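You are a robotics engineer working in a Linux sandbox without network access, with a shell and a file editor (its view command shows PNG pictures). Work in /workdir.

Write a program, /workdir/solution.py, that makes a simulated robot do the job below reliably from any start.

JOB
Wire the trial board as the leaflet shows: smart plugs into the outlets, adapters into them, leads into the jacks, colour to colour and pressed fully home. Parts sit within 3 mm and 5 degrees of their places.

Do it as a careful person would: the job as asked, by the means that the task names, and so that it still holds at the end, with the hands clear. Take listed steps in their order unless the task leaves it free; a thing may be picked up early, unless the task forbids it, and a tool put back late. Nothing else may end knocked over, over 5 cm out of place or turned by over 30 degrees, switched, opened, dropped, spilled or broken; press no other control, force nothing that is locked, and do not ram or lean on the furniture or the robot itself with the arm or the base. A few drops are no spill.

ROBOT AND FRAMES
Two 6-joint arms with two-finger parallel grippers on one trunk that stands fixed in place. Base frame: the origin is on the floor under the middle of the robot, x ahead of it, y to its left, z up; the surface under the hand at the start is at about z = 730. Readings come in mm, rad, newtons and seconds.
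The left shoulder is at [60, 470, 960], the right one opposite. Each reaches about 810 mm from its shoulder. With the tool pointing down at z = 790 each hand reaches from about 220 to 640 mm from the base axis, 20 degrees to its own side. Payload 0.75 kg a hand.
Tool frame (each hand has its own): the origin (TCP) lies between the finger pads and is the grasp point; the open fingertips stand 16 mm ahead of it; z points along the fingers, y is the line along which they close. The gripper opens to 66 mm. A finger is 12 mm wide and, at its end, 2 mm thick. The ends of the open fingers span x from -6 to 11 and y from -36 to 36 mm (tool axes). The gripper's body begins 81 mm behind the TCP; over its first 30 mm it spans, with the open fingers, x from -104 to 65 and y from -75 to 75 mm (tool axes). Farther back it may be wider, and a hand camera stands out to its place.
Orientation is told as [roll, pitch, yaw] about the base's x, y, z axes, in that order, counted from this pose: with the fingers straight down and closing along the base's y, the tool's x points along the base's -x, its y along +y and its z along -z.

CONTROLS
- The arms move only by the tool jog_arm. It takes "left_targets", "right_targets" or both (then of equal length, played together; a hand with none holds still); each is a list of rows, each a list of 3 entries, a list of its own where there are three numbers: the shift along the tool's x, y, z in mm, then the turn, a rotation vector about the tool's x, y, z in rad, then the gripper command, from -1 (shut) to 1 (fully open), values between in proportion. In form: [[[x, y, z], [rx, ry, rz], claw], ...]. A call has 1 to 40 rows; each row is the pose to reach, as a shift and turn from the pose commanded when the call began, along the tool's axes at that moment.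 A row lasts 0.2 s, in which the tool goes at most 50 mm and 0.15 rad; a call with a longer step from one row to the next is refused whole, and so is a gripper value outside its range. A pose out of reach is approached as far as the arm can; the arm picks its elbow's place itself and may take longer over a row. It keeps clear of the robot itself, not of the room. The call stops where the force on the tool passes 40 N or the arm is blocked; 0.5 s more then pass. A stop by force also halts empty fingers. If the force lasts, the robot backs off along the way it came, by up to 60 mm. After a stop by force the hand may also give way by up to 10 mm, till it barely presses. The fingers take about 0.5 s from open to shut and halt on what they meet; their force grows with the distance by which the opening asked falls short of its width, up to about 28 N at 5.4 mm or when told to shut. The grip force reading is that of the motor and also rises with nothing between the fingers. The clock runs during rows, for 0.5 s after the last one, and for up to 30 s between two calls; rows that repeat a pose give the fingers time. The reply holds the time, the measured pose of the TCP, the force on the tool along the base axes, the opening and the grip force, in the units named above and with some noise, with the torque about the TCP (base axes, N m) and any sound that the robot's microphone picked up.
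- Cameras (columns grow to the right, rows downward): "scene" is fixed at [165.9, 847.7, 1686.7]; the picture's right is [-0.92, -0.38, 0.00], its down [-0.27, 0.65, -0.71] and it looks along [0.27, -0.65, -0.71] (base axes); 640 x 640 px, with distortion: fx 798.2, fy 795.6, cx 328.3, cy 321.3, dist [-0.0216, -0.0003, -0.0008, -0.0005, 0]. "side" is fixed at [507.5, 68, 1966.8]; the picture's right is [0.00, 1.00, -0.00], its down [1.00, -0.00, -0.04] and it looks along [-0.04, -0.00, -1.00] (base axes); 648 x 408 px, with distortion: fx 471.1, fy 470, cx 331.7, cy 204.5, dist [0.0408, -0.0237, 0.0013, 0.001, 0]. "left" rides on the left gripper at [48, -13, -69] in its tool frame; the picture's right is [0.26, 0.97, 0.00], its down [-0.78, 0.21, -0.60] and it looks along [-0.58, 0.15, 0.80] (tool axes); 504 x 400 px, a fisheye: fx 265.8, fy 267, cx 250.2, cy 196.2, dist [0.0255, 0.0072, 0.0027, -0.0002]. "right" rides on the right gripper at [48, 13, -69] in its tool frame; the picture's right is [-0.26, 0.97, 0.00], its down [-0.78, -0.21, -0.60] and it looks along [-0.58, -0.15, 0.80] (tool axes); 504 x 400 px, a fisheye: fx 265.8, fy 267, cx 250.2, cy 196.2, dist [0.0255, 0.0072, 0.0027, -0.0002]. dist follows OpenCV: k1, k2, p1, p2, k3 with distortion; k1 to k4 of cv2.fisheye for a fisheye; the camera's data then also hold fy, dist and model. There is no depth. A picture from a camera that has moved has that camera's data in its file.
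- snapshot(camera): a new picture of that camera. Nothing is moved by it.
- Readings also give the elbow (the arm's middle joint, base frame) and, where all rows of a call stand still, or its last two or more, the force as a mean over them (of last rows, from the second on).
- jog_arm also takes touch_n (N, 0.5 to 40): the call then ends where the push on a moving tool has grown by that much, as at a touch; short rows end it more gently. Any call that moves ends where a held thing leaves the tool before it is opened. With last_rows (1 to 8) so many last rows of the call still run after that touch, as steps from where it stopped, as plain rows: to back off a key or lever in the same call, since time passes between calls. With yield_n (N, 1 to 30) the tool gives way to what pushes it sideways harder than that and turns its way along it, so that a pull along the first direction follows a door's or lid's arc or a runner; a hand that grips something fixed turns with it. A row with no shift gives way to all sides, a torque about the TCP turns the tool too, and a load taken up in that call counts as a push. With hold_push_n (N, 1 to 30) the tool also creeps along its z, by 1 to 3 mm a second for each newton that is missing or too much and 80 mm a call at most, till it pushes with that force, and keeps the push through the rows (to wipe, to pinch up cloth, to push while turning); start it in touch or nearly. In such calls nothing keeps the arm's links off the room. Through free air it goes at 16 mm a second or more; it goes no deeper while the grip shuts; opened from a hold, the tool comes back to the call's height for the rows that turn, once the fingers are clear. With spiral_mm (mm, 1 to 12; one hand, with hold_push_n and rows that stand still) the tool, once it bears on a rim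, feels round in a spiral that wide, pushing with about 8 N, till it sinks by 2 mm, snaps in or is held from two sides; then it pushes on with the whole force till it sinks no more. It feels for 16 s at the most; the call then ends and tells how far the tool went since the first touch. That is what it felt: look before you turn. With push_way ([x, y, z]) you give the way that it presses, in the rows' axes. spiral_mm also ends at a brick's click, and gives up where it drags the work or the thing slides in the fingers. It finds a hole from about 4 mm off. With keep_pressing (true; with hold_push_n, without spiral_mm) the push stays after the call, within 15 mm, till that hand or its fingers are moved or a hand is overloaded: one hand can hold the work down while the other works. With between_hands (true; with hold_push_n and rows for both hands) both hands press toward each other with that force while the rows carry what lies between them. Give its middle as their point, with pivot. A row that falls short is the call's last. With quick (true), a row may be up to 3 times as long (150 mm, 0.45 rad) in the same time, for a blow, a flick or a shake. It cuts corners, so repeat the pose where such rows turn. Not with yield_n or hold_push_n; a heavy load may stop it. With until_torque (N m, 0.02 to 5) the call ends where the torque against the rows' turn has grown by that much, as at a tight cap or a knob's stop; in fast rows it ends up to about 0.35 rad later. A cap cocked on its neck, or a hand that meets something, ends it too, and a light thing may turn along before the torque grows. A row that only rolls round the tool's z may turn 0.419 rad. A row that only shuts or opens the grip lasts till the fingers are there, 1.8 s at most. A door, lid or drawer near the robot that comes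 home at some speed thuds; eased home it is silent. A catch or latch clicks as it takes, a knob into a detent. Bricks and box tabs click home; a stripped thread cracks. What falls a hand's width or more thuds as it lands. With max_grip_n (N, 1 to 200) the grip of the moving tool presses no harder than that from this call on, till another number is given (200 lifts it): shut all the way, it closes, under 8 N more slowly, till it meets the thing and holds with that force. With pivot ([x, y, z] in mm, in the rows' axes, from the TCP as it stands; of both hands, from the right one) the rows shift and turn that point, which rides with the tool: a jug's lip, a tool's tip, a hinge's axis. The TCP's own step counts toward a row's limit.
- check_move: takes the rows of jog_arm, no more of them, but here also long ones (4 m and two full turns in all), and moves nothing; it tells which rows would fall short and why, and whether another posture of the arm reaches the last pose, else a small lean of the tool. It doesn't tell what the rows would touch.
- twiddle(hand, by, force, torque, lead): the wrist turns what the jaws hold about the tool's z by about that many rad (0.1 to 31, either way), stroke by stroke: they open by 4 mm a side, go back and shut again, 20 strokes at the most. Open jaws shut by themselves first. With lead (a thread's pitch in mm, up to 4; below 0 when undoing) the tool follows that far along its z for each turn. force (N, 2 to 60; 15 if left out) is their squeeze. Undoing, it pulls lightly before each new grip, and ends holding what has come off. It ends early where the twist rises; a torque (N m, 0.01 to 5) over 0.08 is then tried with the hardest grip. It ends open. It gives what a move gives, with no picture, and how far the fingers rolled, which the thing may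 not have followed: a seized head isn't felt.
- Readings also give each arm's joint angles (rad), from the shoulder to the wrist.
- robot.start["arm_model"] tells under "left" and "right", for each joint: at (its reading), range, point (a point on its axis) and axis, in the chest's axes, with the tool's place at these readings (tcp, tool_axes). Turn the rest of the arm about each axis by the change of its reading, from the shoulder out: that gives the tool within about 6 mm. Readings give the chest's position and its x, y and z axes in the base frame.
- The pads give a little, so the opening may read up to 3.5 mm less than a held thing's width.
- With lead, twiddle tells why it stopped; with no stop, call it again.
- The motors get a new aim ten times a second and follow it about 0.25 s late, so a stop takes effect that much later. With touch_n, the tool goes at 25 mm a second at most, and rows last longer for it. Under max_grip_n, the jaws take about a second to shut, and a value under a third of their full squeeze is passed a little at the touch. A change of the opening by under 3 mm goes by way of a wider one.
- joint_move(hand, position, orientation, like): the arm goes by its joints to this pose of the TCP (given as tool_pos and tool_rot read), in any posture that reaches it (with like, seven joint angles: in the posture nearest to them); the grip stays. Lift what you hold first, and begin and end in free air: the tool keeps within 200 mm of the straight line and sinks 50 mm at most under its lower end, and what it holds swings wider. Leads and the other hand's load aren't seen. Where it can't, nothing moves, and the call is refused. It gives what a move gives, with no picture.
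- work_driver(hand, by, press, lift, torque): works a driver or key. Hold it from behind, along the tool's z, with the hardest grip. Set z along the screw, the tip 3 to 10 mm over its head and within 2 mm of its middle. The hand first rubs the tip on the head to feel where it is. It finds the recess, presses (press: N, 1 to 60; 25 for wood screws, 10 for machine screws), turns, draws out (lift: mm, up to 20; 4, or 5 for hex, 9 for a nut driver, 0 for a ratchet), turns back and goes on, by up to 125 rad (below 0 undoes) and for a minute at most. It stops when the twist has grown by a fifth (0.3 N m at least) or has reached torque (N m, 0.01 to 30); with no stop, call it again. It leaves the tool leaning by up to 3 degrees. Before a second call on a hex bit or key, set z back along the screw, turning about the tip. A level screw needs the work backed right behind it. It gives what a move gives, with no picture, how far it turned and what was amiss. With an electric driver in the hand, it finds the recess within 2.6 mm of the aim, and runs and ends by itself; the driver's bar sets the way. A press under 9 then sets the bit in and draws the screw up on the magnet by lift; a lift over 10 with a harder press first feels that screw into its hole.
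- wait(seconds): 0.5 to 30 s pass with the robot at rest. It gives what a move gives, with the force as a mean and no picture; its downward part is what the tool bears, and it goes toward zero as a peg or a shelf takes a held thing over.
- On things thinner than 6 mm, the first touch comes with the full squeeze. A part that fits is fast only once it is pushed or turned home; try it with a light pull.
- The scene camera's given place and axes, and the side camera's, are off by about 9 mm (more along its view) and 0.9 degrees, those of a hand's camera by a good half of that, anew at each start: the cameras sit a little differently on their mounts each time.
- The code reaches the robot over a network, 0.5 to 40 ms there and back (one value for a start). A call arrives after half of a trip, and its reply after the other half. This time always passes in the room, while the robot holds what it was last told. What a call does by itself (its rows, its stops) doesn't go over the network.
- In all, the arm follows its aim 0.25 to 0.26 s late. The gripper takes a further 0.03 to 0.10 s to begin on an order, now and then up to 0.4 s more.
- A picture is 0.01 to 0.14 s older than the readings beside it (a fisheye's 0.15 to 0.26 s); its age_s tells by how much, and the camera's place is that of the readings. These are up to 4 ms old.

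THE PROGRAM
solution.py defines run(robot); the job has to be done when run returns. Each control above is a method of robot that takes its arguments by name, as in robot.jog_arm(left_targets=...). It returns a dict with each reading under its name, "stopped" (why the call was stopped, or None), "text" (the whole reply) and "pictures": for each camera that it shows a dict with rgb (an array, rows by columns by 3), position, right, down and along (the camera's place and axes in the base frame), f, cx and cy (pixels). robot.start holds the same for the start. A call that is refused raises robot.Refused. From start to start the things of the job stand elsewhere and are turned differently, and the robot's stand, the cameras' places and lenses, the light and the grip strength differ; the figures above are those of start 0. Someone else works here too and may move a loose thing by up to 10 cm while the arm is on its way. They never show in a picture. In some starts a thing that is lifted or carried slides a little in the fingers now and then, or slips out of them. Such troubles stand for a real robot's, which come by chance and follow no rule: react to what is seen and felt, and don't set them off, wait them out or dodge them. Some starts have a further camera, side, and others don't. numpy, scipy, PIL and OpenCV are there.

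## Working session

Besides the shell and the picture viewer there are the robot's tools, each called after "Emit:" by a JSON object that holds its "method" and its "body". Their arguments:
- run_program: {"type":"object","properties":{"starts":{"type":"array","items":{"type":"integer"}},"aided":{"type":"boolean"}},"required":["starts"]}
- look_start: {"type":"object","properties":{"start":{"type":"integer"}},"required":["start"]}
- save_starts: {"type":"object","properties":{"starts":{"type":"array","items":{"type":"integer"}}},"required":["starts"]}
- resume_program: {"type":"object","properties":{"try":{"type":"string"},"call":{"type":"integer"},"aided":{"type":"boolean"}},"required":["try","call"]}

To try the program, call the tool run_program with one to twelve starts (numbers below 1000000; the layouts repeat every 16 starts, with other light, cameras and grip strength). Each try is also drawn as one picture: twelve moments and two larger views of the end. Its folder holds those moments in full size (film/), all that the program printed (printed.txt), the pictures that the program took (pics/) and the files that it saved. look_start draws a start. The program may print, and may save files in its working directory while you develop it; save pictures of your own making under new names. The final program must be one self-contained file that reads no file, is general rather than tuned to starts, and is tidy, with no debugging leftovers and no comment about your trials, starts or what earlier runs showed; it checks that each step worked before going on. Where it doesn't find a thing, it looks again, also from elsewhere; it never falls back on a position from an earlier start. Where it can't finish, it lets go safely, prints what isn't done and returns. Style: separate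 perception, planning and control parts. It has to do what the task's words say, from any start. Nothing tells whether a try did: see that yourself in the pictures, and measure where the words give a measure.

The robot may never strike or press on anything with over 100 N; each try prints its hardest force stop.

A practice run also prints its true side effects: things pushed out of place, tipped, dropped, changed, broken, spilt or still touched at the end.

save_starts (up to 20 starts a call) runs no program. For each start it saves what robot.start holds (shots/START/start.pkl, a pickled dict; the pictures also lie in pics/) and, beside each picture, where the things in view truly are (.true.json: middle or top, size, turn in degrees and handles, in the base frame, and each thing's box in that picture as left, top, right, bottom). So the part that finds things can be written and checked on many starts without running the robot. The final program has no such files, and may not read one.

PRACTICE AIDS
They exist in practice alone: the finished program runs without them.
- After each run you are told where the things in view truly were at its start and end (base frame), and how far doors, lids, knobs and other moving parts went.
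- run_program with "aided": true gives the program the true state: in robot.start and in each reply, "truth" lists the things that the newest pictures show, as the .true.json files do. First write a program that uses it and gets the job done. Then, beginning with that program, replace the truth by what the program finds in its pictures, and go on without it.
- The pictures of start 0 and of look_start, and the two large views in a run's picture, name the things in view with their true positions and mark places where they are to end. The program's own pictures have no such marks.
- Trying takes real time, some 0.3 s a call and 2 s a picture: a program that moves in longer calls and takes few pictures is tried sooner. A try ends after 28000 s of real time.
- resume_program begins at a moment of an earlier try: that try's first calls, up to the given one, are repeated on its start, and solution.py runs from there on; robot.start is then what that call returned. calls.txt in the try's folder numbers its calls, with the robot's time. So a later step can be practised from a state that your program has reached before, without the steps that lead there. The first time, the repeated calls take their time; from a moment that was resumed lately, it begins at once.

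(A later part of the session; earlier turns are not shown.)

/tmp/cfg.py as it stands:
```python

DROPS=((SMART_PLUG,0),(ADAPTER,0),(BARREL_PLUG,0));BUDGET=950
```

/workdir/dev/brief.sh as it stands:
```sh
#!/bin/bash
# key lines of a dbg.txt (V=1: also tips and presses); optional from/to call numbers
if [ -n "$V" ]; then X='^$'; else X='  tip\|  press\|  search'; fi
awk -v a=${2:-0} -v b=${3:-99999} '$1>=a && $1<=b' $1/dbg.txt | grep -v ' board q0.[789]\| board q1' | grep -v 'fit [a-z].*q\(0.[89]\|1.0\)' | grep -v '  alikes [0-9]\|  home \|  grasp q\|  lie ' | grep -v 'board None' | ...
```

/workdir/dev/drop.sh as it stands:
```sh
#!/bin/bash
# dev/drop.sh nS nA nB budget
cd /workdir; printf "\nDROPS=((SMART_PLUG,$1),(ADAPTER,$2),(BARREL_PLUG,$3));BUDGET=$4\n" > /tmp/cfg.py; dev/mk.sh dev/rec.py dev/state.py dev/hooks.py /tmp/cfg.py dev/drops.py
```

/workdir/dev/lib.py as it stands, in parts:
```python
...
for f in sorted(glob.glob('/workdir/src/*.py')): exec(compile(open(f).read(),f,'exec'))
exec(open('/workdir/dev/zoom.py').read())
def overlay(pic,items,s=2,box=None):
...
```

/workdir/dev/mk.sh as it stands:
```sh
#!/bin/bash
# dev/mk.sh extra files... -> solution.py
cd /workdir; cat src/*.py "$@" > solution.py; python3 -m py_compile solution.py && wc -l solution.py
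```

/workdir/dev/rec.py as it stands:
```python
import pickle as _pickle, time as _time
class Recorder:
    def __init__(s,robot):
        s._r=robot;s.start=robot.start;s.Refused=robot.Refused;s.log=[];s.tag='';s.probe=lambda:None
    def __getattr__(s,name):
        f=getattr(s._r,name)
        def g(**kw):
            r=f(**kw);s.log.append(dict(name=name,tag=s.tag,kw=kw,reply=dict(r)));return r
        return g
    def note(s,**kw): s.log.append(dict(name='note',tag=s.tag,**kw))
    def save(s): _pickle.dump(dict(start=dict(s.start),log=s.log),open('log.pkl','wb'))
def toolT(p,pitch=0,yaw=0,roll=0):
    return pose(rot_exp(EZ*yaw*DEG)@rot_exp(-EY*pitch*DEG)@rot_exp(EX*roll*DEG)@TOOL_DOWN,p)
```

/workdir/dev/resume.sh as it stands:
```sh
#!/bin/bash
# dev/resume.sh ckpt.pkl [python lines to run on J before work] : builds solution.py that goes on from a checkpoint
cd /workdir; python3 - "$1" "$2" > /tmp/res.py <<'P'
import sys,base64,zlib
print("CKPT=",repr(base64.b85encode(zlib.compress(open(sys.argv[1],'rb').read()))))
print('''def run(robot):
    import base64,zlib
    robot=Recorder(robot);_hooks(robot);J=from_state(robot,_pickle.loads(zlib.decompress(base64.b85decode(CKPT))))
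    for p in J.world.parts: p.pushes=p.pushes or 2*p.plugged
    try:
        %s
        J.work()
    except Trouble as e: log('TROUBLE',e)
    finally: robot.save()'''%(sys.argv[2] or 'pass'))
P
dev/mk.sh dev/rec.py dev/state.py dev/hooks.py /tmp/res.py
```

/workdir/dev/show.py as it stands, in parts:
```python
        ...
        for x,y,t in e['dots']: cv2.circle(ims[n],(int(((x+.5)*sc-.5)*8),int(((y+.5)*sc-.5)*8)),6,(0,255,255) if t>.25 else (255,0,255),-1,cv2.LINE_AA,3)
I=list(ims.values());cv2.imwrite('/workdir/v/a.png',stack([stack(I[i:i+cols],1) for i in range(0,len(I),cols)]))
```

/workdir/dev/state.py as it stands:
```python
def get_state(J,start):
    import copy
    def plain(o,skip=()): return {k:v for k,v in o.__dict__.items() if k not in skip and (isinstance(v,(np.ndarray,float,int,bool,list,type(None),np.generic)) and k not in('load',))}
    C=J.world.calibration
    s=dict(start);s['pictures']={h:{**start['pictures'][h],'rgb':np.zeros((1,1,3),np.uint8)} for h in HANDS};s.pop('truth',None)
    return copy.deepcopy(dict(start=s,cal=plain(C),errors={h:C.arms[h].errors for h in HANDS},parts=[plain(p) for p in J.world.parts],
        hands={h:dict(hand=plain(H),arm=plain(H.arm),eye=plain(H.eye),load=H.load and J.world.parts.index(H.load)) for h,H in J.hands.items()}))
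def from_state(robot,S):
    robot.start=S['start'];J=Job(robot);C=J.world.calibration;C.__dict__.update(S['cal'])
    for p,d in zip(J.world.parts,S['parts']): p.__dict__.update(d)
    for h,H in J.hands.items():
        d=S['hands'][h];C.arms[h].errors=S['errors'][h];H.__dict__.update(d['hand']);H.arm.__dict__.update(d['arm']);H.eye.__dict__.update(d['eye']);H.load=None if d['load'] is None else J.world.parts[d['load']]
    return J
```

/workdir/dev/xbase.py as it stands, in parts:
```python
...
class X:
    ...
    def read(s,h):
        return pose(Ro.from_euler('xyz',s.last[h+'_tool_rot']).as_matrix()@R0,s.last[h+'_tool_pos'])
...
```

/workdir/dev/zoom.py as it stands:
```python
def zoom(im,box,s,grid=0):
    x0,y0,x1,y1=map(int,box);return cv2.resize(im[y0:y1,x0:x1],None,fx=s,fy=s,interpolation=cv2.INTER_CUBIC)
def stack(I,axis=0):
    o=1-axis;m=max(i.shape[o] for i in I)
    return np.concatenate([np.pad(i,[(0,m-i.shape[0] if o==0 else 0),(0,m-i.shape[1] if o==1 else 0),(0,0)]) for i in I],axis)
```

View /workdir/runs/031_start161/film.png

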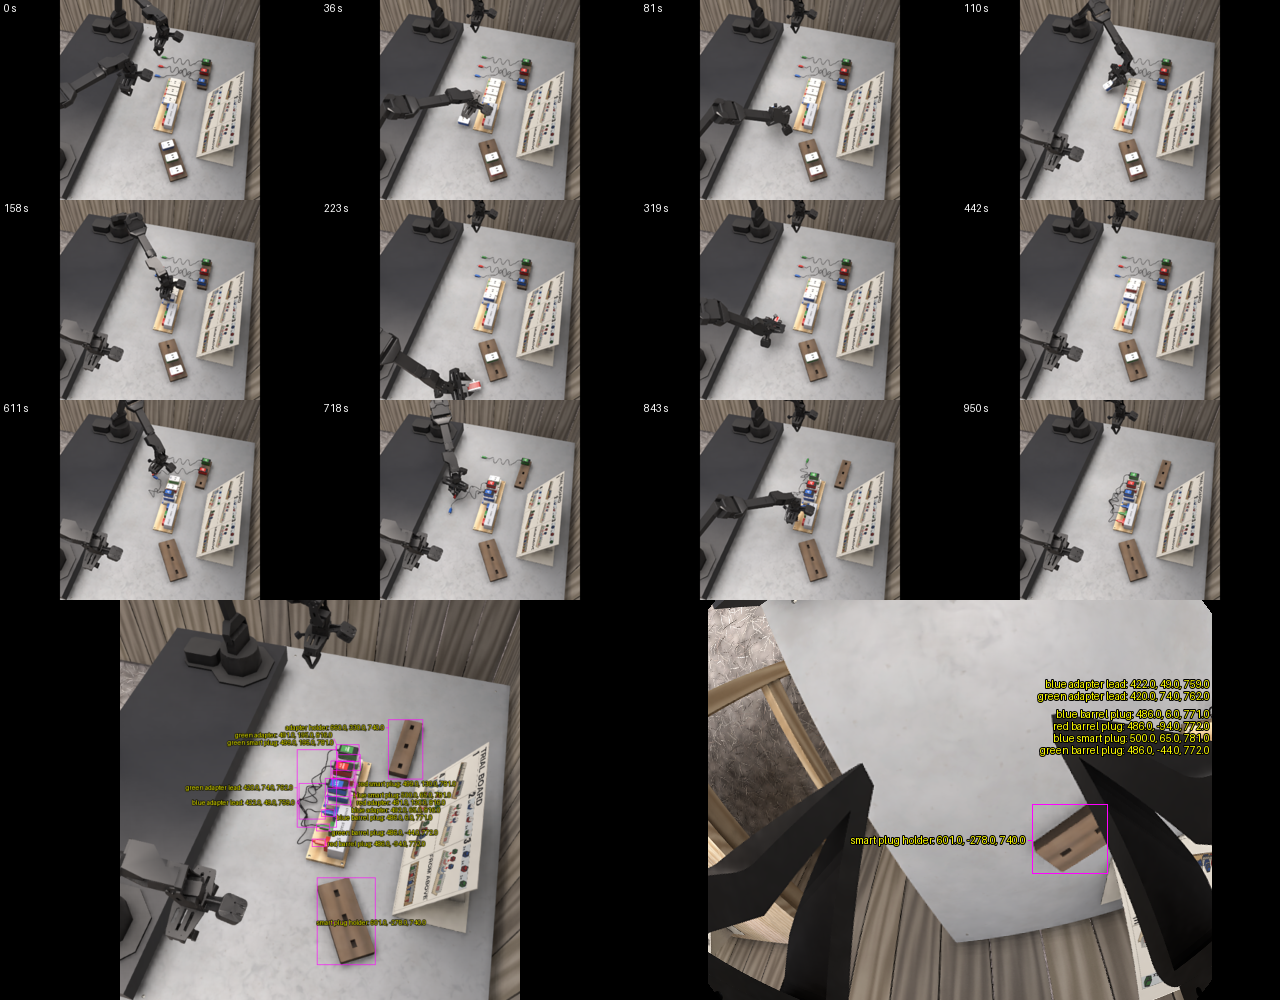

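```bash
cd /workdir; ls runs/031_start161 runs/031_start161/pics | head -20; ls runs/031_start161/pics | wc -l; grep -n -i "left the tool\|thud\|stopped" runs/031_start161/calls.txt runs/031_start159/calls.txt | head -20; sed -n 1,5p runs/031_start161/calls.txt | cut -c1-200; cat src/l_hand.py src/k_arm.py
```

```text
runs/031_start161:
calls.txt
film
film.png
pics
printed.txt
solution.py

runs/031_start161/pics:
000_left.json
000_left.png
000_right.json
000_right.png
000_scene.json
000_scene.png
000_side.json
000_side.png
006_left.json
006_left.png
008_left.json
402
1 0.8 s joint_move
2 1.5 s joint_move
3 4.2 s jog_arm
4 5.8 s jog_arm
5 5.8 s snapshot
class Hand:
    """An arm with its camera and its load, moved by true poses of the tool."""

    def __init__(self, robot, name, world):
        self.name, self.world = name, world
        self.side = 1 if name == "left" else -1
        self.model = world.calibration.arms[name]
        self.arm = Arm(robot, name, self.model.linkage)
        self.eye = Eye(robot, name, self.model)
        self.load = None
        self.grasp = np.eye(4)
        self.width = 0.0

    @property
    def tool(self):
        return self.model.tool(self.arm.angles)

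    @property
    def aim(self):
        return self.model.tool(self.arm.aim)

    @property
    def gripping(self):
        return abs(self.arm.gap - self.width) < 4.5

    @property
    def askew(self):
        """Whether the fingers hold a plug by its edges."""
        return self.load.kind.rolls and self.arm.gap > self.width - 0.4

    @property
    def overfull(self):
        """Whether the fingers have caught an adapter's lead along with it."""
        return self.load.kind is ADAPTER and self.arm.gap > self.width + 0.05

    @property
    def level_grasp(self):
        return unrolled(self.load.kind, self.grasp)

    def look(self):
        return self.eye.look(self.arm.gap)

    def outline(self):
        """Points on the hand and its load, in the tool's axes."""
        points = hand_points(max(self.arm.gap, 33 * (self.arm.claw + 1)))
        return np.r_[points, apply(inv(self.grasp), self.load.kind.outline)] if self.load else points

    def angles_for(self, tool):
        angles, linkage = self.model.angles(tool), self.model.linkage
        if linkage.spare_reach(tool) < 1.5 or (angles < linkage.limits[0]).any() or (angles > linkage.limits[1]).any():
            raise Trouble("a pose is out of the %s arm's reach" % self.name)
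        return angles

    def travel(self, tool, pace=35.0):
        """Goes to a pose by a path that keeps clear of all that is known."""
        path = [self.angles_for(tool)]
        if self.world.board is not None:
            path = route(self.model, Obstacles(self.world, leads=True), self.outline(), self.arm.aim, path[0])
        self.arm.move(path, pace)
        if self.arm.adrift:
            self.arm.rebase()

    def glide(self, tool, pace=8.0):
        """Goes to a pose on a straight line."""
        start = self.aim
        count = int(separation(start, tool)[0] / 20) + 1
        self.arm.move([self.angles_for(blend(start, tool, (i + 1) / count)) for i in range(count)], pace)

    def slide(self, step, pace=8.0):
        """Goes on from its aim by a step along the base axes."""
        self.glide(moved_by(self.aim, step), pace)

    def home_in(self, before, tool, within, tries):
        self.arm.home_in(self.angles_for(before), self.angles_for(tool), within, tries)

    def press(self, tool, way, force):
        self.arm.aim = self.angles_for(tool)
        self.arm.press(way, force)

    def draw_back(self, distance):
        self.glide(within_reach(self.model.linkage, self.aim @ shift(z=-distance)))

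    def take(self, part, width):
        self.arm.grip(0)
        self.load, self.width, part.held = part, width, True
        self.grasp = squared(part.kind, inv(part.kind.levelled(part.pose)) @ self.tool)

    def let_go(self):
        """Opens the fingers and draws them back."""
        part, self.load = self.load, None
        part.pose, part.held = self.tool @ inv(self.grasp), False
        self.arm.grip(max(self.width, self.arm.gap) + SPARE_OPENING)
        self.draw_back(APPROACH)

    def park(self):
        parked = looking_pose((330, 430 * self.side, 970), 0)
        if separation(self.tool, parked)[0] > 30:
            self.travel(parked, 42.0)


# =============================================================================
# Control: one soft arm, in the angles of its own readings
# =============================================================================

class Arm:
    """Friction makes each joint trail its command by an amount that depends on the way it last went.

    The commands lead by that amount; what is still missing is learnt as a trim.
    """

    ROW_SHIFT, ROW_TURN = 45.0, 0.14
    RUN_UP = np.array([0.004, 0.012, 0.012, 0.006, 0.006, 0.006])
    STIFFNESS = np.array([260.0, 260.0, 210.0, 40.0, 40.0, 20.0])  # N m / rad

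    def __init__(self, robot, hand, linkage):
        self.robot, self.hand, self.linkage = robot, hand, linkage
        self.claw = 1.0
        self.snaps = 0
        self.adrift = True
        self.trim = np.zeros((2, 6))
        self.way = np.ones(6, int)
        self.take(robot.start)
        self.aim = self.angles
        self.command = self.pose

    def take(self, reply):
        hand = self.hand
        self.pose = read_tool_pose(reply, hand)
        self.angles = self.linkage.solve(self.pose)
        self.posture = list(reply[hand + "_joint angles"])
        self.force = np.array(reply[hand + "_force"], float)
        self.gap = reply[hand + "_finger_gap"]
        self.snaps += any("heard" in line and ("snap" in line or "click" in line) for line in reply["text"].splitlines())

    def lead(self, angles, way):
        """Command minus reading of each joint while it goes down (way 0) or up (way 1)."""
        stretch = norm(self.linkage.to_wrist(self.linkage.forward(angles))[:2]) / 500
        usual = np.array([[-0.002, -0.046 * stretch, -0.014, -0.003, -0.002, -0.002],
                          [0.002, -0.006 * stretch, 0.002, 0.001, 0.002, 0.002]])
        return (usual + self.trim)[way, np.arange(6)]

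    def rebase(self):
        """Makes the commanded pose known; the hand has to be in free air."""
        goal = self.linkage.forward(self.angles + self.lead(self.angles, self.way))
        orientation = Rotation.from_matrix(goal[:3, :3] @ TOOL_DOWN).as_euler("xyz")
        try:
            self.take(self.robot.joint_move(hand=self.hand, position=goal[:3, 3].tolist(),
                                            orientation=orientation.tolist(), like=self.posture))
            self.command, self.aim, self.adrift = goal, self.angles, False
        except self.robot.Refused:
            pass

    def send(self, commands):
        """Plays commanded poses; raises Blocked where the robot stops or falls short."""
        rows, last = [], self.command
        for command in commands:
            distance, angle = separation(last, command)
            count = int(max(distance / self.ROW_SHIFT, angle / self.ROW_TURN)) + 1
            rows += [blend(last, command, (i + 1) / count) for i in range(count)]
            last = command
        for first in range(0, len(rows), 40):
            batch = rows[first:first + 40]
            twists = [pose_twist(inv(self.command) @ row) for row in batch]
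            targets = [[t[:3].tolist(), t[3:].tolist(), self.claw] for t in twists]
            try:
                reply = self.robot.jog_arm(**{self.hand + "_targets": targets})
            except self.robot.Refused as refusal:
                self.aim = self.angles
                raise Blocked(str(refusal))
            self.take(reply)
            self.command = batch[-1]
            if reply["stopped"] or "out of reach" in reply["text"]:
                self.command, self.aim, self.adrift = self.pose, self.angles, True
                raise Blocked(reply["stopped"] or "the %s arm fell short" % self.hand)

    def commands(self, path, pace):
        """Commanded poses that take the joints through the path, about 'pace' mm to a row."""
        commands, last = [], self.aim
        for goal in path:
            distance, angle = separation(self.linkage.forward(last), self.linkage.forward(goal))
            count = int(max(distance / pace, max(angle, np.abs(goal - last).max()) / min(0.12, pace / 200))) + 1
            self.way = np.where(np.abs(goal - last) > 0.001, goal > last, self.way).astype(int)
            for angles in np.linspace(last, goal, count + 1)[1:]:
                commands.append(self.linkage.forward(angles + self.lead(angles, self.way)))
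            last = goal
        self.aim = last
        return commands

    def move(self, path, pace=35.0):
        commands = self.commands(path, pace)
        self.send(commands + commands[-1:])

    def home_in(self, before, goal, within, tries=4):
        """Comes to the goal from the side of 'before', again and again, till the reading is right there."""
        run_up = np.where(goal >= before, 1, -1) * np.maximum(np.abs(goal - before), self.RUN_UP)
        for _ in range(tries):
            commands = self.commands([goal - run_up], 15) + self.commands([goal], 5)
            self.send(commands + commands[-1:])
            self.trim[self.way, np.arange(6)] += np.clip(goal - self.angles, -0.02, 0.02)
            self.trim = np.clip(self.trim, -0.04, 0.04)
            distance, angle = separation(self.pose, self.linkage.forward(goal))
            if distance + 40 * angle < within:
                break

    def press(self, way, force):
        """Leads the joints beyond the aim by what it takes to push along this way (base axes) and no other."""
        push, jacobian = self.linkage.forward(self.aim)[:3, :3].T @ way, self.linkage.jacobian(self.aim)
        motion = np.linalg.lstsq(jacobian, np.r_[push, 0, 0, 0], rcond=None)[0]
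        self.way = np.where(np.abs(motion) > 2e-4, motion > 0, self.way).astype(int)
        torques = 1e-3 * force * push @ jacobian[:3]
        command = self.linkage.forward(self.aim + self.lead(self.aim, self.way) + torques / self.STIFFNESS)
        count = int(separation(self.command, command)[0] / 3) + 1
        self.send([blend(self.command, command, min((i + 1) / count, 1)) for i in range(count + 1)])

    def open_to(self, gap):
        """Sets the opening for the moves to come."""
        self.claw = float(np.clip(gap / 33 - 1, -1, 1))

    def grip(self, gap):
        self.open_to(gap)
        self.send([self.command] * 3)
```

```bash
cd /workdir; awk '$2>190 && $2<380' runs/031_start161/calls.txt | tr '\n' ';' | sed 's/ s / /g;s/jog_arm/j/g;s/snapshot/S/g' | cut -c1-2500; ls runs/031_start161/pics | grep png | tr '\n' ' ' | cut -c1-1500
```

```text
115 190.7 j;116 191.8 j;117 193.3 j;118 195.3 j;119 198.4 j;120 199.2 joint_move;121 199.2 S;122 204.4 j;123 204.4 S;124 206.9 j;125 206.9 S;126 210.8 j;127 210.8 S;128 222.6 j;129 222.6 S;130 225.2 j;131 227.1 j;132 227.1 S;133 229.7 j;134 231.0 j;135 232.1 j;136 234.0 j;137 235.0 j;138 235.0 S;139 237.8 j;140 237.8 S;141 240.3 j;142 241.6 j;143 243.0 j;144 244.9 j;145 250.0 j;146 250.1 S;147 258.2 j;148 258.2 S;149 260.6 j;150 260.6 S;151 263.1 j;152 264.4 j;153 265.8 j;154 267.7 j;155 274.3 j;156 274.3 S;157 276.7 j;158 278.6 j;159 278.6 S;160 281.1 j;161 282.4 j;162 283.8 j;163 285.7 j;164 290.6 j;165 290.6 S;166 300.9 j;167 300.9 S;168 303.2 j;169 303.2 S;170 305.7 j;171 307.0 j;172 308.9 j;173 309.0 S;174 316.3 j;175 316.3 S;176 318.8 j;177 320.1 j;178 322.0 j;179 322.0 S;180 331.1 j;181 335.3 j;182 335.3 S;183 337.5 j;184 339.4 j;185 339.4 S;186 341.9 j;187 343.2 j;188 345.1 j;189 345.2 S;190 351.4 j;191 351.5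 S;192 353.9 j;193 355.2 j;194 357.2 j;195 357.2 S;196 362.2 j;197 365.5 j;198 365.6 S;199 368.3 j;200 370.4 j;201 370.4 S;202 373.1 j;203 374.5 j;204 376.4 j;205 376.4 S;206 379.8 j;207 379.8 S;
000_left.png 000_right.png 000_scene.png 000_side.png 006_left.png 008_left.png 011_left.png 015_right.png 017_right.png 019_right.png 022_right.png 024_right.png 029_right.png 040_left.png 044_right.png 048_right.png 053_right.png 056_right.png 061_right.png 065_left.png 068_left.png 073_left.png 076_left.png 081_left.png 083_left.png 086_left.png 090_left.png 093_left.png 097_left.png 102_left.png 104_left.png 107_left.png 109_left.png 111_left.png 113_left.png 115_left.png 118_left.png 120_left.png 125_left.png 128_right.png 131_right.png 134_right.png 139_right.png 147_right.png 149_right.png 151_right.png 154_right.png 157_right.png 160_right.png 167_right.png 169_right.png 176_right.png 178_right.png 180_right.png 187_right.png 191_right.png 197_right.png 200_right.png 202_right.png 206_right.png 208_right.png 213_right.png 216_right.png 220_right.png 224_right.png 226_right.png 231_right.png 234_left.png 237_left.png 242_left.png 244_left.png 248_left.png 252_left.png 257_left.png 261_left.png 263_left.png 265_left.png 267_left.png 271_left.png 273_left.png 276_left.png 278_left.png 280_left.png 282_left.png 284_left.png 286_left.png 288_left.png 292_left.png 296_right.png 299_right.png 303_right.png 305_right.png 310_right.png 313_left.png 316_left.png 320_left.png 322_left.png 327_left.png 331_left.png 335_left.png 339_left.png 341_left.png 344_left.png 346_left.png 348_left.png 350_left.png 354_left.png 356_left.png 359_left.png 363_left.png 369_left.png 372_left.pn
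```

```bash
cd /workdir; cat > dev/pm.py <<'E'
# dev/pm.py run cols scale names... : montage of a run's own pictures
import sys,cv2,glob,numpy as np
exec(open('/workdir/dev/zoom.py').read())
run,cols,sc=sys.argv[1],int(sys.argv[2]),float(sys.argv[3]);I=[]
for n in sys.argv[4:]:
    f=glob.glob('%s/pics/%03d_*.png'%(run,int(n)))[0];im=cv2.resize(cv2.imread(f),None,fx=sc,fy=sc,interpolation=cv2.INTER_AREA);cv2.putText(im,n,(25,15),0,.5,(0,0,255),2);I.append(im)
cv2.imwrite('/workdir/v/a.png',stack([stack(I[i:i+cols],1) for i in range(0,len(I),cols)]))
E
python3 dev/pm.py runs/031_start161 5 0.62 128 131 134 139 147 149 151 154 157 160 167 169 176 178 180 187 191 197 200 202
```

```text
(no output)
```

View /workdir/v/a.png

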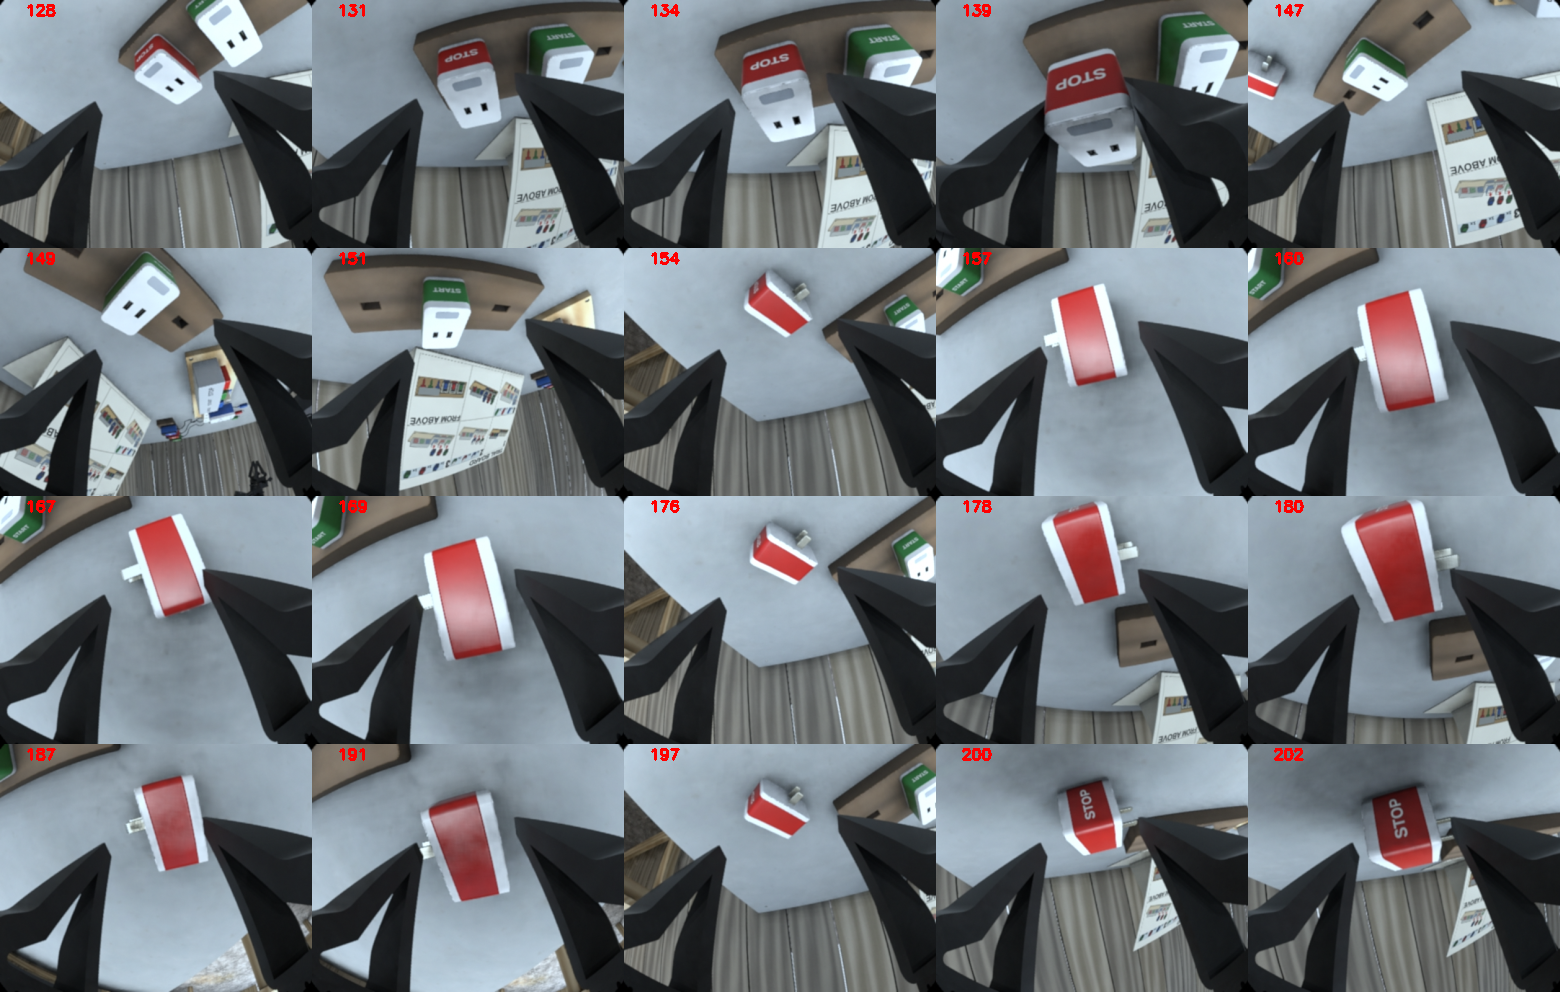

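```bash
cd /workdir; cat dev/graft.sh; cat src/h_planner.py
```

```text
#!/bin/bash
# dev/graft.sh ckpt.pkl "lines": like resume.sh, but the checkpoint is from another try of the same start (arms re-read)
cd /workdir; python3 - "$1" "$2" > /tmp/res.py <<'P'
import sys,base64,zlib
print("CKPT=",repr(base64.b85encode(zlib.compress(open(sys.argv[1],'rb').read()))))
print('''def run(robot):
    import base64,zlib
    now=robot.start
    robot=Recorder(robot);_hooks(robot);J=from_state(robot,_pickle.loads(zlib.decompress(base64.b85decode(CKPT))))
    for H in J.hands.values():
        A=H.arm;A.take(now);A.aim=A.angles;A.open_to(A.gap);A.rebase()
    for p in J.world.parts: p.pushes=p.pushes or 2*p.plugged
    try:
        %s
    except Trouble as e: log('TROUBLE',e)
    finally: robot.save()'''%(sys.argv[2] or 'pass'))
P
dev/mk.sh dev/rec.py dev/state.py dev/hooks.py /tmp/res.py
# =============================================================================
# Planning: grasps, hand-overs and paths
# =============================================================================

APPROACH = 45.0  # a grasp is looked at from this far back along the fingers
SPARE_OPENING = 18.0
# Where, in the board's axes, the barrel plugs are laid so that their leads fan out.
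LANES = {"blue": (-200, -220, 0), "red": (-230, -55, 0), "green": (-185, -30, 0)}


def hand_points(gap):
    """Points on the fingers, the gripper's body and the camera, in the tool's axes."""
    depths, sections = [-81, -35, 18], np.array([[-26, 29, 6.6, 24.5], [-21, 29, 4.7, 24], [-1, 8, 0, 1]])
    points = []
    for z in (18, 12, 6, 0, -8, -16, -25, -35, -48, -62):
        back, front, inner, outer = (np.interp(z, depths, column) for column in sections.T)
        points += [(x, side * (gap / 2 + y), z) for side in (1, -1)
                   for x, y in ((back, outer), ((back + front) / 2, outer), (front, outer), (front, inner), (back, inner))]
    return np.r_[points, box_points([(-104, -75, -140), (65, 75, -81)], (6, 6, 2)),
                 box_points([(35, -32, -81), (68, 32, -62)], (2, 3, 2))]


def looking_pose(position, pitch, yaw=0.0):
    """Tool pose with the fingers leaning ahead by 'pitch' degrees and the camera behind them."""
    return pose(rot_exp(EZ * yaw * DEG) @ rot_exp(-EY * pitch * DEG) @ TOOL_DOWN, position)


@lru_cache(maxsize=None)
def grasps_of(kind):
    """Tool poses in a part's axes, and the width that each grips."""
    poses, widths = [], []
    for axis, point in kind.pinches:
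        for y in (axis, -axis):
            for angle in np.arange(48) * 7.5 * DEG:
                z = rot_exp(axis * angle) @ EX
                rot = np.column_stack([np.cross(y, z), y, z])
                poses.append(pose(rot, point - rot @ kind.pad))
                widths.append(axis @ (kind.case[1] - kind.case[0]))
    return np.array(poses), np.array(widths)


def unrolled(kind, grasp):
    """The grasp as it would be had the plug not rolled between the fingers."""
    return turn(EX, -np.arctan(grasp[2, 1] / grasp[1, 1])) @ grasp if kind.rolls else grasp


def squared(kind, grasp):
    """The grasp as it is once the pads have turned the part flat against them and centred it."""
    axis = max((side * axis for axis, _ in kind.pinches for side in (1, -1)), key=lambda axis: axis @ grasp[:3, 1])
    z = unit(np.cross(grasp[:3, 0], axis))
    rot, point = np.column_stack([np.cross(axis, z), axis, z]), apply(grasp, kind.pad)
    return pose(rot, point - (point - kind.middle) @ axis * axis - rot @ kind.pad)


def heights(poses, points):
    """For each pose: how far above the table each of the points rides."""
    return poses[:, 2, :3] @ points.T + poses[:, 2, 3:] - TABLE_Z


def posture_cost(model, tools):
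    """How awkward each tool pose is for an arm; infinite where it can't be had."""
    linkage = model.linkage
    angles, spare = model.angles(tools), linkage.spare_reach(tools)
    room = np.minimum(angles - linkage.limits[0], linkage.limits[1] - angles).min(-1)
    tilt = np.arccos(np.clip(-tools[..., 2, 2], -1, 1))
    cost = (2 * np.maximum(1 - spare / 45, 0) ** 2 + (tilt / (45 * DEG)) ** 4 + 0.1 * tilt
            + 3 * np.maximum(0.6 - angles[..., 4], 0) + 2 * np.maximum(0.4 - room, 0) + 6 * np.maximum(1 - room / 0.12, 0) ** 2
            + 0.03 * angles[..., 5] ** 2)
    return np.where((spare > 7) & (room > 0.005) & (angles[..., 4] > 0.2) & (tilt < 58 * DEG), cost, np.inf)


def viewpoints(world, point):
    """Hands and tool poses from which to look aslant at a point: the easiest first, each from another side."""
    pitches, yaws = (grid.ravel() for grid in np.meshgrid((-35, -20, 5, 20, 35, 50), range(-90, 91, 30)))
    tools = np.array([looking_pose(point, pitch, yaw) @ shift(z=-115) for pitch, yaw in zip(pitches, yaws)])
    blocked = np.where(Obstacles(world, leads=True).clearance(tools, hand_points(66)) > 12, 0, np.inf)
    costs = [posture_cost(world.calibration.arms[hand], tools) + blocked + (pitches < 10) + 2 * (pitches < 0) for hand in HANDS]
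    chosen = []
    for hand, index in zip(*np.unravel_index(np.argsort(costs, None), np.shape(costs))):
        if np.isfinite(costs[hand][index]) and all(norm(tools[index, :3, 2] - tool[:3, 2]) > 0.33 for _, tool in chosen):
            chosen.append((HANDS[hand], tools[index]))
    return chosen[:3]


def free_spots(world, part):
    """Places on the bare table between the arms."""
    xs, ys = (range(270, 391, 30), range(-230, 141, 30)) if part.kind.rolls else (range(290, 441, 35), range(-120, 121, 40))
    spots = np.array([shift(x, y, 0) for x in xs for y in ys])
    room = Obstacles(world, part, leads=True).clearance(spots, np.array([[0, 0, TABLE_Z + 5]]), table=False)
    spots = spots[room > min(55 if part.kind.rolls else 85, room.max() - 15)]
    if not part.kind.rolls:
        return spots[::max(1, len(spots) // 9)]
    wishes = (apply(world.board, LANES[part.colour])[:2], (320, -20))
    nearest = np.concatenate([np.argsort(norm(spots[:, :2, 3] - wish))[:6] for wish in wishes])
    return spots[list(dict.fromkeys(nearest))]


def off_lane(world, part, poses):
    """How far a barrel plug lies from the free spot that is nearest to its lane."""
    return norm(poses[..., :2, 3] - free_spots(world, part)[0, :2, 3])


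def lead_angles(world, part, poses):
    """For a barrel plug: its bearing from its adapter, counted round the robot's side, and its turn away from that."""
    away = poses[:, :3, 3] - apply(world.board @ OUTLETS[part.colour], (HANGING_LEAD[1, 0], 0, 0))
    bearing = np.arctan2(away[:, 1], away[:, 0]) % (2 * np.pi)
    return bearing, wrap(heading(poses) - bearing)


def lead_doubling(world, part, poses):
    """For an adapter, from 0 to 1: how far it faces the way its lead trails, so that the lead doubles back under it."""
    known = (world.part(BARREL_PLUG, part.colour).pose, part.holder, part.pose)
    trailing = unit((next(T for T in known if T is not None) - poses)[:, :2, 3])
    return ((1 + dot(poses[:, :2, 0], trailing)) / 2) ** 2


def wound_yaw(model, tools):
    """The tools' yaws, counted on as the wrist turns."""
    out = tools[:, :3, 3] - model.linkage.shoulder
    waist = np.arctan2(out[:, 1], out[:, 0])
    return waist + wrap(np.arctan2(-tools[:, 0, 1], tools[:, 1, 1]) - waist)


def uprighted(tool):
    """The tool's rotation with its lean brought down to a slight one."""
    axis = np.cross(tool[:3, 2], -EZ)
    return rot_exp(unit(axis) * max(np.arcsin(norm(axis)) - 12 * DEG, 0)) @ tool[:3, :3]


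def laying_pose(world, part, model, tool, points):
    """A tool pose that brings the points, however they ride with it, down onto the bare table."""
    upright = pose(uprighted(tool))[None]
    poses = headed(moved_by(upright, (2 - heights(upright, points).min()) * EZ), range(0, 360, 30))
    tools = (free_spots(world, part)[:, None] @ poses).reshape(-1, 4, 4)
    return tools[(posture_cost(model, tools) - 0.3 * tools[:, :3, 1] @ tool[:3, 1]).argmin()]


class GraspPlan:
    """The cheapest way to get one part into its socket, with stops on the table for a new grip if need be."""

    STOP = 2.0
    SNARL = 7.0  # for a turn of a barrel plug that would wind its lead round the fingers

    def __init__(self, world, part, anyhow):
        self.world, self.part, self.kind = world, part, part.kind
        self.models = [world.calibration.arms[hand] for hand in HANDS]
        self.obstacles = Obstacles(world, part)
        self.grasps, self.widths = grasps_of(part.kind)
        rests = self.kind.rests + self.kind.falls * (anyhow and not self.kind.rolls)
        self.stations = (free_spots(world, part)[:, None] @ headed(rests, range(0, 360, 20))).reshape(-1, 4, 4)
        at_station = self.rest_cost(self.stations, self.grasps, self.widths, thrifty=True)
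        self.to_go = self.seat_cost(self.grasps, self.widths)
        self.toll = self.STOP + 0.5 * (1 - self.stations[:, 0, 0])
        if self.kind is ADAPTER:
            self.toll += 3 * lead_doubling(world, part, self.stations)
        if self.kind.rolls:
            astray = 1 - np.exp(-(off_lane(world, part, self.stations) / 60) ** 2)
            self.toll = self.STOP + (1 + 2 * part.in_the_way) * astray + lead_angles(world, part, self.stations)[1] ** 2 / 2
        for _ in range(2):
            self.station_to_go = (at_station + self.to_go[:, None]).min((0, 2)) + self.toll
            self.by_station = (at_station + self.station_to_go[:, None]).min(1)
            self.to_go = np.minimum(self.to_go, self.by_station)

    def path_cost(self, paths, widths, thrifty=False):
        """For each hand and each row of tool poses: the worst posture, or infinite where anything is in the way."""
        cost = np.full((len(HANDS), len(paths)), np.inf)
        upright = np.flatnonzero(paths[:, 0, 2, 2] < -0.5)
        for hand, model in enumerate(self.models):
            cost[hand, upright] = posture_cost(model, paths[upright]).max(1)
        for width in np.unique(widths):
            rows = np.flatnonzero(np.isfinite(cost.min(0)) & (widths == width))
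            points = hand_points(width + SPARE_OPENING)
            height = (heights(paths[rows, 0], points) - 10 * (points[:, 2] < -50)).min(1)
            cost[:, rows[height <= -1]], rows = np.inf, rows[height > -1]
            if len(rows):
                checked = paths[rows, :2 if thrifty else 3].reshape(-1, 4, 4)
                points = points[ConvexHull(points).vertices] if thrifty else points
                room = self.obstacles.clearance(checked, points, table=False).reshape(len(rows), -1).min(1)
                cost[:, rows] += np.where(room > 0, 2 * np.maximum(1 - room / 8, 0), np.inf)
        return cost

    def rest_cost(self, places, grasps, widths, thrifty=False):
        """Cost of taking the part from each place, or of leaving it there, for each hand and grasp."""
        tools = (places[:, None] @ grasps).reshape(-1, 4, 4)
        paths = np.stack([tools, tools @ shift(z=-APPROACH), moved_by(tools, 25 * EZ)], 1)
        cost = self.path_cost(paths, np.tile(widths, len(places)), thrifty).reshape(len(HANDS), len(places), -1)
        if self.kind.rolls:
            wanted = np.add(*lead_angles(self.world, self.part, places))[:, None] - np.where(grasps[:, 1, 1] > 0, 2, 1) * np.pi
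            for hand, model in enumerate(self.models):
                cost[hand] += self.SNARL * (np.abs(wound_yaw(model, tools).reshape(wanted.shape) - wanted) > np.pi)
        off_middle = norm(grasps[:, :3, :3] @ self.kind.pad + grasps[:, :3, 3] - self.kind.middle)
        return cost + 0.01 * off_middle + (off_middle / 25) ** 4

    def seat_cost(self, grasps, widths):
        """Cost of the insertion for each hand and grasp; the camera has to look on from the robot's side."""
        socket = self.world.board @ self.part.socket()
        tools = socket @ grasps
        paths = np.stack([tools, tools @ shift(z=-APPROACH),
                          moved_by(tools, -(self.kind.prong + 18) * socket[:3, :3] @ self.kind.way)], 1)
        pitch = np.arctan2(grasps[:, 0, 2], -grasps[:, 2, 2])
        usable = (grasps[:, 1, 1] > 0.9) & (pitch > -20 * DEG)
        lever = norm(np.cross(grasps[:, :3, :3] @ self.kind.pad + grasps[:, :3, 3] - self.kind.pinches[0][1], self.kind.way))
        cost = 0.5 * ((pitch - 15 * DEG) / (30 * DEG)) ** 2 + (lever / 13) ** 2
        return self.path_cost(paths, widths) + np.where(usable, cost, np.inf)

    def cheapest(self, cost, grasps, widths):
        """The hand, grasp and width of the least cost, shunning what has failed before."""
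        for name, failed in self.part.failed_grasps:
            cost[HANDS.index(name)] += 1.5 * (norm((grasps - failed)[:, :3, :3].reshape(-1, 9)) < 0.25)
        hand, grasp = np.unravel_index(cost.argmin(), cost.shape)
        if not np.isfinite(cost[hand, grasp]):
            raise Trouble("no way to grasp the " + self.part.name)
        return HANDS[hand], grasps[grasp], widths[grasp]

    def pick(self, place):
        """The hand, grasp and width with which to take the part from this place.

        A barrel plug that has sprung back from where it was laid may be taken askew; the pads turn it straight.
        """
        part, kind = self.part, self.kind
        self.obstacles = Obstacles(self.world, part)
        if part.plugged:
            return self.cheapest(self.seat_cost(self.grasps, self.widths), self.grasps, self.widths)
        twists = (0, 18, -18) if kind.rolls and part.stops else (0,)
        grasps = np.concatenate([T @ self.grasps for T in kind.turned(np.eye(4), EZ, twists)])
        widths = np.tile(self.widths, len(twists))
        to_go = np.hstack([(self.by_station if part.in_the_way else self.to_go) + bool(twist) for twist in twists])
        return self.cheapest(self.rest_cost(kind.levelled(place)[None], grasps, widths)[:, 0] + to_go, grasps, widths)

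    def snatch(self, place):
        """Like pick, for a part in a tight spot: any grasp, if need be askew, that gets it out of there."""
        place, kind = self.kind.levelled(place), self.kind
        upright = (place @ self.grasps)[:, 2, 2] < -0.4
        leans, twists, lifts = (grid.ravel() for grid in np.meshgrid((0, 12, -12, 24, -24), (0, 20, -20, 40, -40), (0, 2.5, 5)))
        changes = np.array([shift(*kind.pad) @ turn(EZ, twist * DEG) @ turn(EX, lean * DEG) @ shift(*-kind.pad) @ shift(z=-lift)
                            for lean, twist, lift in zip(leans, twists, lifts)])
        grasps, widths = (self.grasps[upright, None] @ changes).reshape(-1, 4, 4), np.repeat(self.widths[upright], len(changes))
        cost = np.tile((leans / 20) ** 2 + (twists / 30) ** 2 + lifts / 5, upright.sum())
        for width in np.unique(widths):
            alike = grasps[widths == width]
            points = hand_points(width + SPARE_OPENING) @ alike[:, :3, :3].swapaxes(1, 2) + alike[:, None, :3, 3]
            inside = ((points > kind.case[0] - 2) & (points < kind.case[1] + 2)).all(-1).any(-1)
            cost[np.flatnonzero(widths == width)[inside]] = np.inf
        grasps, widths, cost = (array[np.isfinite(cost)] for array in (grasps, widths, cost))
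        return self.cheapest(self.rest_cost(place[None], grasps, widths)[:, 0] + cost, grasps, widths)

    def next_stop(self, hand, grasp, width, must_stop):
        """Where to put down the part that is held so, or None where it can go straight into its socket.

        Places and headings that it has had before, evidently in vain, are shunned.
        """
        self.obstacles = Obstacles(self.world, self.part)
        row, grasps, widths = HANDS.index(hand), grasp[None], np.array([width])
        sunk = -heights(self.stations @ grasp, hand_points(width + SPARE_OPENING)).min(1)
        stops = moved_by(self.stations, np.clip(sunk, 0, 6)[:, None] * EZ)
        leaving = self.rest_cost(stops, grasps, widths)[row, :, 0] + np.maximum(sunk, 0) / 3
        for earlier in self.part.stops:
            alike = dot(stops[:, :3, :3], earlier[:3, :3]) > 0.98
            leaving += alike[:, 2] * (1.0 * alike[:, 0] + (norm(stops[:, :2, 3] - earlier[:2, 3]) < 45))
        likely = np.argsort(leaving + self.station_to_go)[:12]
        going_on = (self.rest_cost(self.stations[likely], self.grasps, self.widths) + self.to_go[:, None]).min((0, 2))
        by_station = (leaving + self.toll)[likely] + going_on
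        direct = np.inf if must_stop else self.seat_cost(grasps, widths)[row, 0]
        if not np.isfinite(min(direct, *by_station)):
            raise Trouble("no way to put down the " + self.part.name)
        return None if direct < min(by_station) + 1 else stops[likely[np.argmin(by_station)]]


def raised(linkage, tool, height):
    """The tool pose lifted to a height, and drawn toward the shoulder as far as the arm's reach asks."""
    tool = moved_by(tool, max(height - tool[2, 3], 0) * EZ)
    wrist, reach = linkage.to_wrist(tool), linkage.upper_arm + linkage.forearm - 12
    share = np.sqrt(max(reach ** 2 - wrist[2] ** 2, 0)) / norm(wrist[:2])
    return moved_by(tool, min(share - 1, 0) * wrist * (1, 1, 0))


def within_reach(linkage, tool):
    """The tool pose, leant about its fingertips as far as the arm's reach asks."""
    leant = np.array([tool @ turn(EY, angle * DEG) for angle in sorted(range(-24, 25, 2), key=abs)])
    return leant[np.minimum(linkage.spare_reach(leant), 5).argmax()]


def lead_detour(world, part, tool):
    """Tool poses that draw a lead round the board's end to the robot's side, lest it come to lie on the outlets."""
    x, y, _ = apply(inv(world.board), tool[:3, 3])
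    if x < -130:
        return []
    low, high = BOARD_BOXES[0, :, 1] + (-60, 60)
    beside = max(y, high) if y > (low + high) / 2 else min(y, low)
    spots = [(min(x, 20), beside)] * bool(beside != y) + [(-160, beside), (-175, part.socket()[1, 3])]
    return [pose(uprighted(tool), apply(world.board, (*spot, 95))) for spot in spots]


def route(model, obstacles, points, start, goal):
    """Postures that lead from one posture to another, going only as high as the obstacles ask."""
    ends = model.tool(np.array([start, goal]))
    end_room = obstacles.clearance(ends, points)
    best, best_lack = None, np.inf
    for height in (None, 790, 815, 840, 865, 890, 920, 960):
        path = [start, goal]
        if height:
            path[1:1] = [model.angles(raised(model.linkage, end, height)) for end in ends if end[2, 3] < height - 3]
        if norm(ends[0, :2, 3] - ends[1, :2, 3]) > 70 and max(height or 0, ends[:, 2, 3].min()) < 790:
            continue
        legs = [np.linspace(a, b, int(np.abs(b - a).max() / 0.03) + 3) for a, b in zip(path, path[1:])]
        tools = model.tool(np.concatenate(legs))
        from_ends = norm(tools[:, None, :2, 3] - ends[:, :2, 3])
        wanted = np.minimum((end_room - 3 + 0.2 * from_ends).min(1), 20)
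        lack = (wanted - obstacles.clearance(tools, points)).max()
        if lack <= 0:
            return path[1:]
        if lack < best_lack - 2:
            best, best_lack = path[1:], lack
    if best_lack > 15:
        raise Trouble("no free path")
    return best
```

```bash
cd /workdir; dev/drop.sh 0 0 0 330
```

```text
2518 solution.py
```

Emit:
{"method": "run_program", "body": {"starts": [161]}}

```text
start 161: the program ran to its end; ended at 534 s after 343 calls; force stops 0; side effects: none; picture: runs/032_start161/film.png
truly, at the start (base frame, mm): green smart plug middle [597.0, -281.0, 762.0], turned -59.0 degrees; red smart plug middle [634.0, -341.0, 762.0], turned -59.0 degrees; blue smart plug middle [561.0, -221.0, 762.0], turned -59.0 degrees; green adapter middle [660.0, 411.0, 760.0], turned -90.0 degrees; red adapter middle [660.0, 326.0, 760.0], turned -90.0 degrees; blue adapter middle [660.0, 241.0, 760.0], turned -90.0 degrees; green barrel plug middle [377.0, 412.0, 736.0], turned -90.0 degrees; red barrel plug middle [377.0, 327.0, 736.0], turned -90.0 degrees; blue barrel plug middle [376.0, 242.0, 736.0], turned -90.0 degrees; blue adapter lead middle [531.0, 288.0, 736.0]; red adapter lead middle [510.0, 327.0, 736.0]; green adapter lead middle [512.0, 411.0, 735.0]; adapter holder middle [673.0, 326.0, 740.0], turned -90.0 degrees; smart plug holder middle [601.0, -279.0, 740.0], turned -59.0 degrees
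truly, at the end (base frame, mm): green smart plug middle [499.0, 195.0, 781.0], turned -90.0 degrees; red smart plug middle [500.0, 130.0, 781.0], turned -90.0 degrees; blue smart plug middle [500.0, 65.0, 781.0], turned -90.0 degrees; green adapter middle [491.0, 195.0, 816.0], turned -90.0 degrees; red adapter middle [492.0, 130.0, 816.0], turned -90.0 degrees; blue adapter middle [492.0, 65.0, 816.0], turned -90.0 degrees; green barrel plug middle [364.0, 382.0, 737.0], turned -175.0 degrees; red barrel plug middle [302.0, 37.0, 736.0], turned 167.0 degrees; blue barrel plug middle [486.0, 6.0, 772.0], turned -4.0 degrees; blue adapter lead middle [414.0, 68.0, 764.0]; red adapter lead middle [372.0, 122.0, 761.0]; green adapter lead middle [402.0, 256.0, 751.0]; smart plug holder middle [601.0, -279.0, 740.0], turned -58.0 degrees; leaflet middle [811.0, -25.0, 863.0], turned -90.0 degrees; adapter holder middle [672.0, 326.0, 740.0], turned -90.0 degrees
out of budget
```

```bash
cd /workdir; ls runs/032_start161 | tr '\n' ' '; dev/brief.sh runs/032_start161 0 140 | cut -c1-130; awk '$1>=60 && $1<=122' runs/031_start161/calls.txt | tr '\n' ';' | sed 's/ s / /g;s/jog_arm/j/g;s/snapshot/S/g'; cat runs/031_start161/pics/139_right.json | head -c 600
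```

```text
calls.txt ckpt_119.pkl ckpt_16.pkl ckpt_172.pkl ckpt_233.pkl ckpt_280.pkl ckpt_307.pkl ckpt_343.pkl ckpt_71.pkl dbg.txt film film.png log.pkl pics printed.txt solution.py 0 DROPS {}
16 PICK blueS right at [564.4 -220.1 747.5] y32 pitch 15
24 PUT_DOWN [286.7 45.7 745.2] y-60 up[-0.6 0 0.8] gap 35.2
30 PICK blueS left at [287.3 46.6 745.9] y-60 up[-0.6 0 0.8] pitch 30
39 INSERT blueS left gap 35.4 grasp [0.2 -29.9 0.3]
71 SEAT blueS [-0.2 -0.1 0.1] [-0.1 0.4 0.1] seated snapped
71 PICK redS right at [637.6 -336.9 746.5] y32 pitch 23
80 PUT_DOWN [286.7 -45.7 745.2] y60 up[-0.6 0 0.8] gap 35.6
86 PICK redS left at [285.6 -47.2 746.4] y60 up[-0.6 0 0.8] pitch 15
95 INSERT redS left gap 35.6 grasp [0 -14.9 -0.3]
119 SEAT redS [-0.2 0 0.2] [0 0.4 0.] seated snapped
119 PICK greenS right at [596.2 -276.8 749.2] y31 pitch 8
128 PUT_DOWN [337.5 0 746.] y0 up[0.4 0 0.9] gap 35.3
134 PICK greenS left at [337.6 1.5 746.] y-0 up[0.4 0 0.9] pitch 0
140 fit greenS q0.79 n236 sup0.25 x9 d [0.3 0.2 -0.2] [0.1 -0.1 0.] z746 roll-0
60 109.5 S;61 112.0 j;62 114.1 j;63 116.1 j;64 116.1 S;65 121.0 j;66 121.0 S;67 123.8 j;68 123.8 S;69 126.6 j;70 128.0 j;71 129.9 j;72 129.9 S;73 133.8 j;74 133.8 S;75 135.8 j;76 137.3 j;77 138.9 j;78 138.9 S;79 140.9 j;80 142.8 j;81 144.7 j;82 144.8 S;83 146.9 j;84 146.9 S;85 149.9 j;86 149.9 S;87 151.7 j;88 151.7 S;89 153.4 j;90 153.4 S;91 155.2 j;92 155.2 S;93 156.8 j;94 156.8 S;95 158.2 j;96 158.2 S;97 159.5 j;98 159.6 S;99 164.5 j;100 166.7 j;101 168.6 j;102 168.6 S;103 172.7 j;104 175.0 j;105 175.0 S;106 178.8 j;107 178.8 S;108 180.9 j;109 183.0 j;110 183.0 S;111 185.1 j;112 186.4 j;113 188.3 j;114 188.3 S;115 190.7 j;116 191.8 j;117 193.3 j;118 195.3 j;119 198.4 j;120 199.2 joint_move;121 199.2 S;122 204.4 j;{"position": [558.0, -377.5, 852.6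], "right": [-0.2217, 0.9609, 0.1659], "down": [0.5864, -0.0046, 0.81], "along": [0.7791, 0.2769, -0.5625], "f": 265.8, "cx": 250.2, "cy": 196.2, "fy": 267.0, "dist": [0.0255, 0.0072, 0.0027, -0.0002], "model": "fisheye", "age_s": 0.227}
```

```bash
cd /workdir; dev/graft.sh runs/032_start161/ckpt_71.pkl "p=J.world.part(SMART_PLUG,'red');p.lose();p.lifted=True;J.pursue(p,lambda:p.held,7)"
```

```text
2501 solution.py
```

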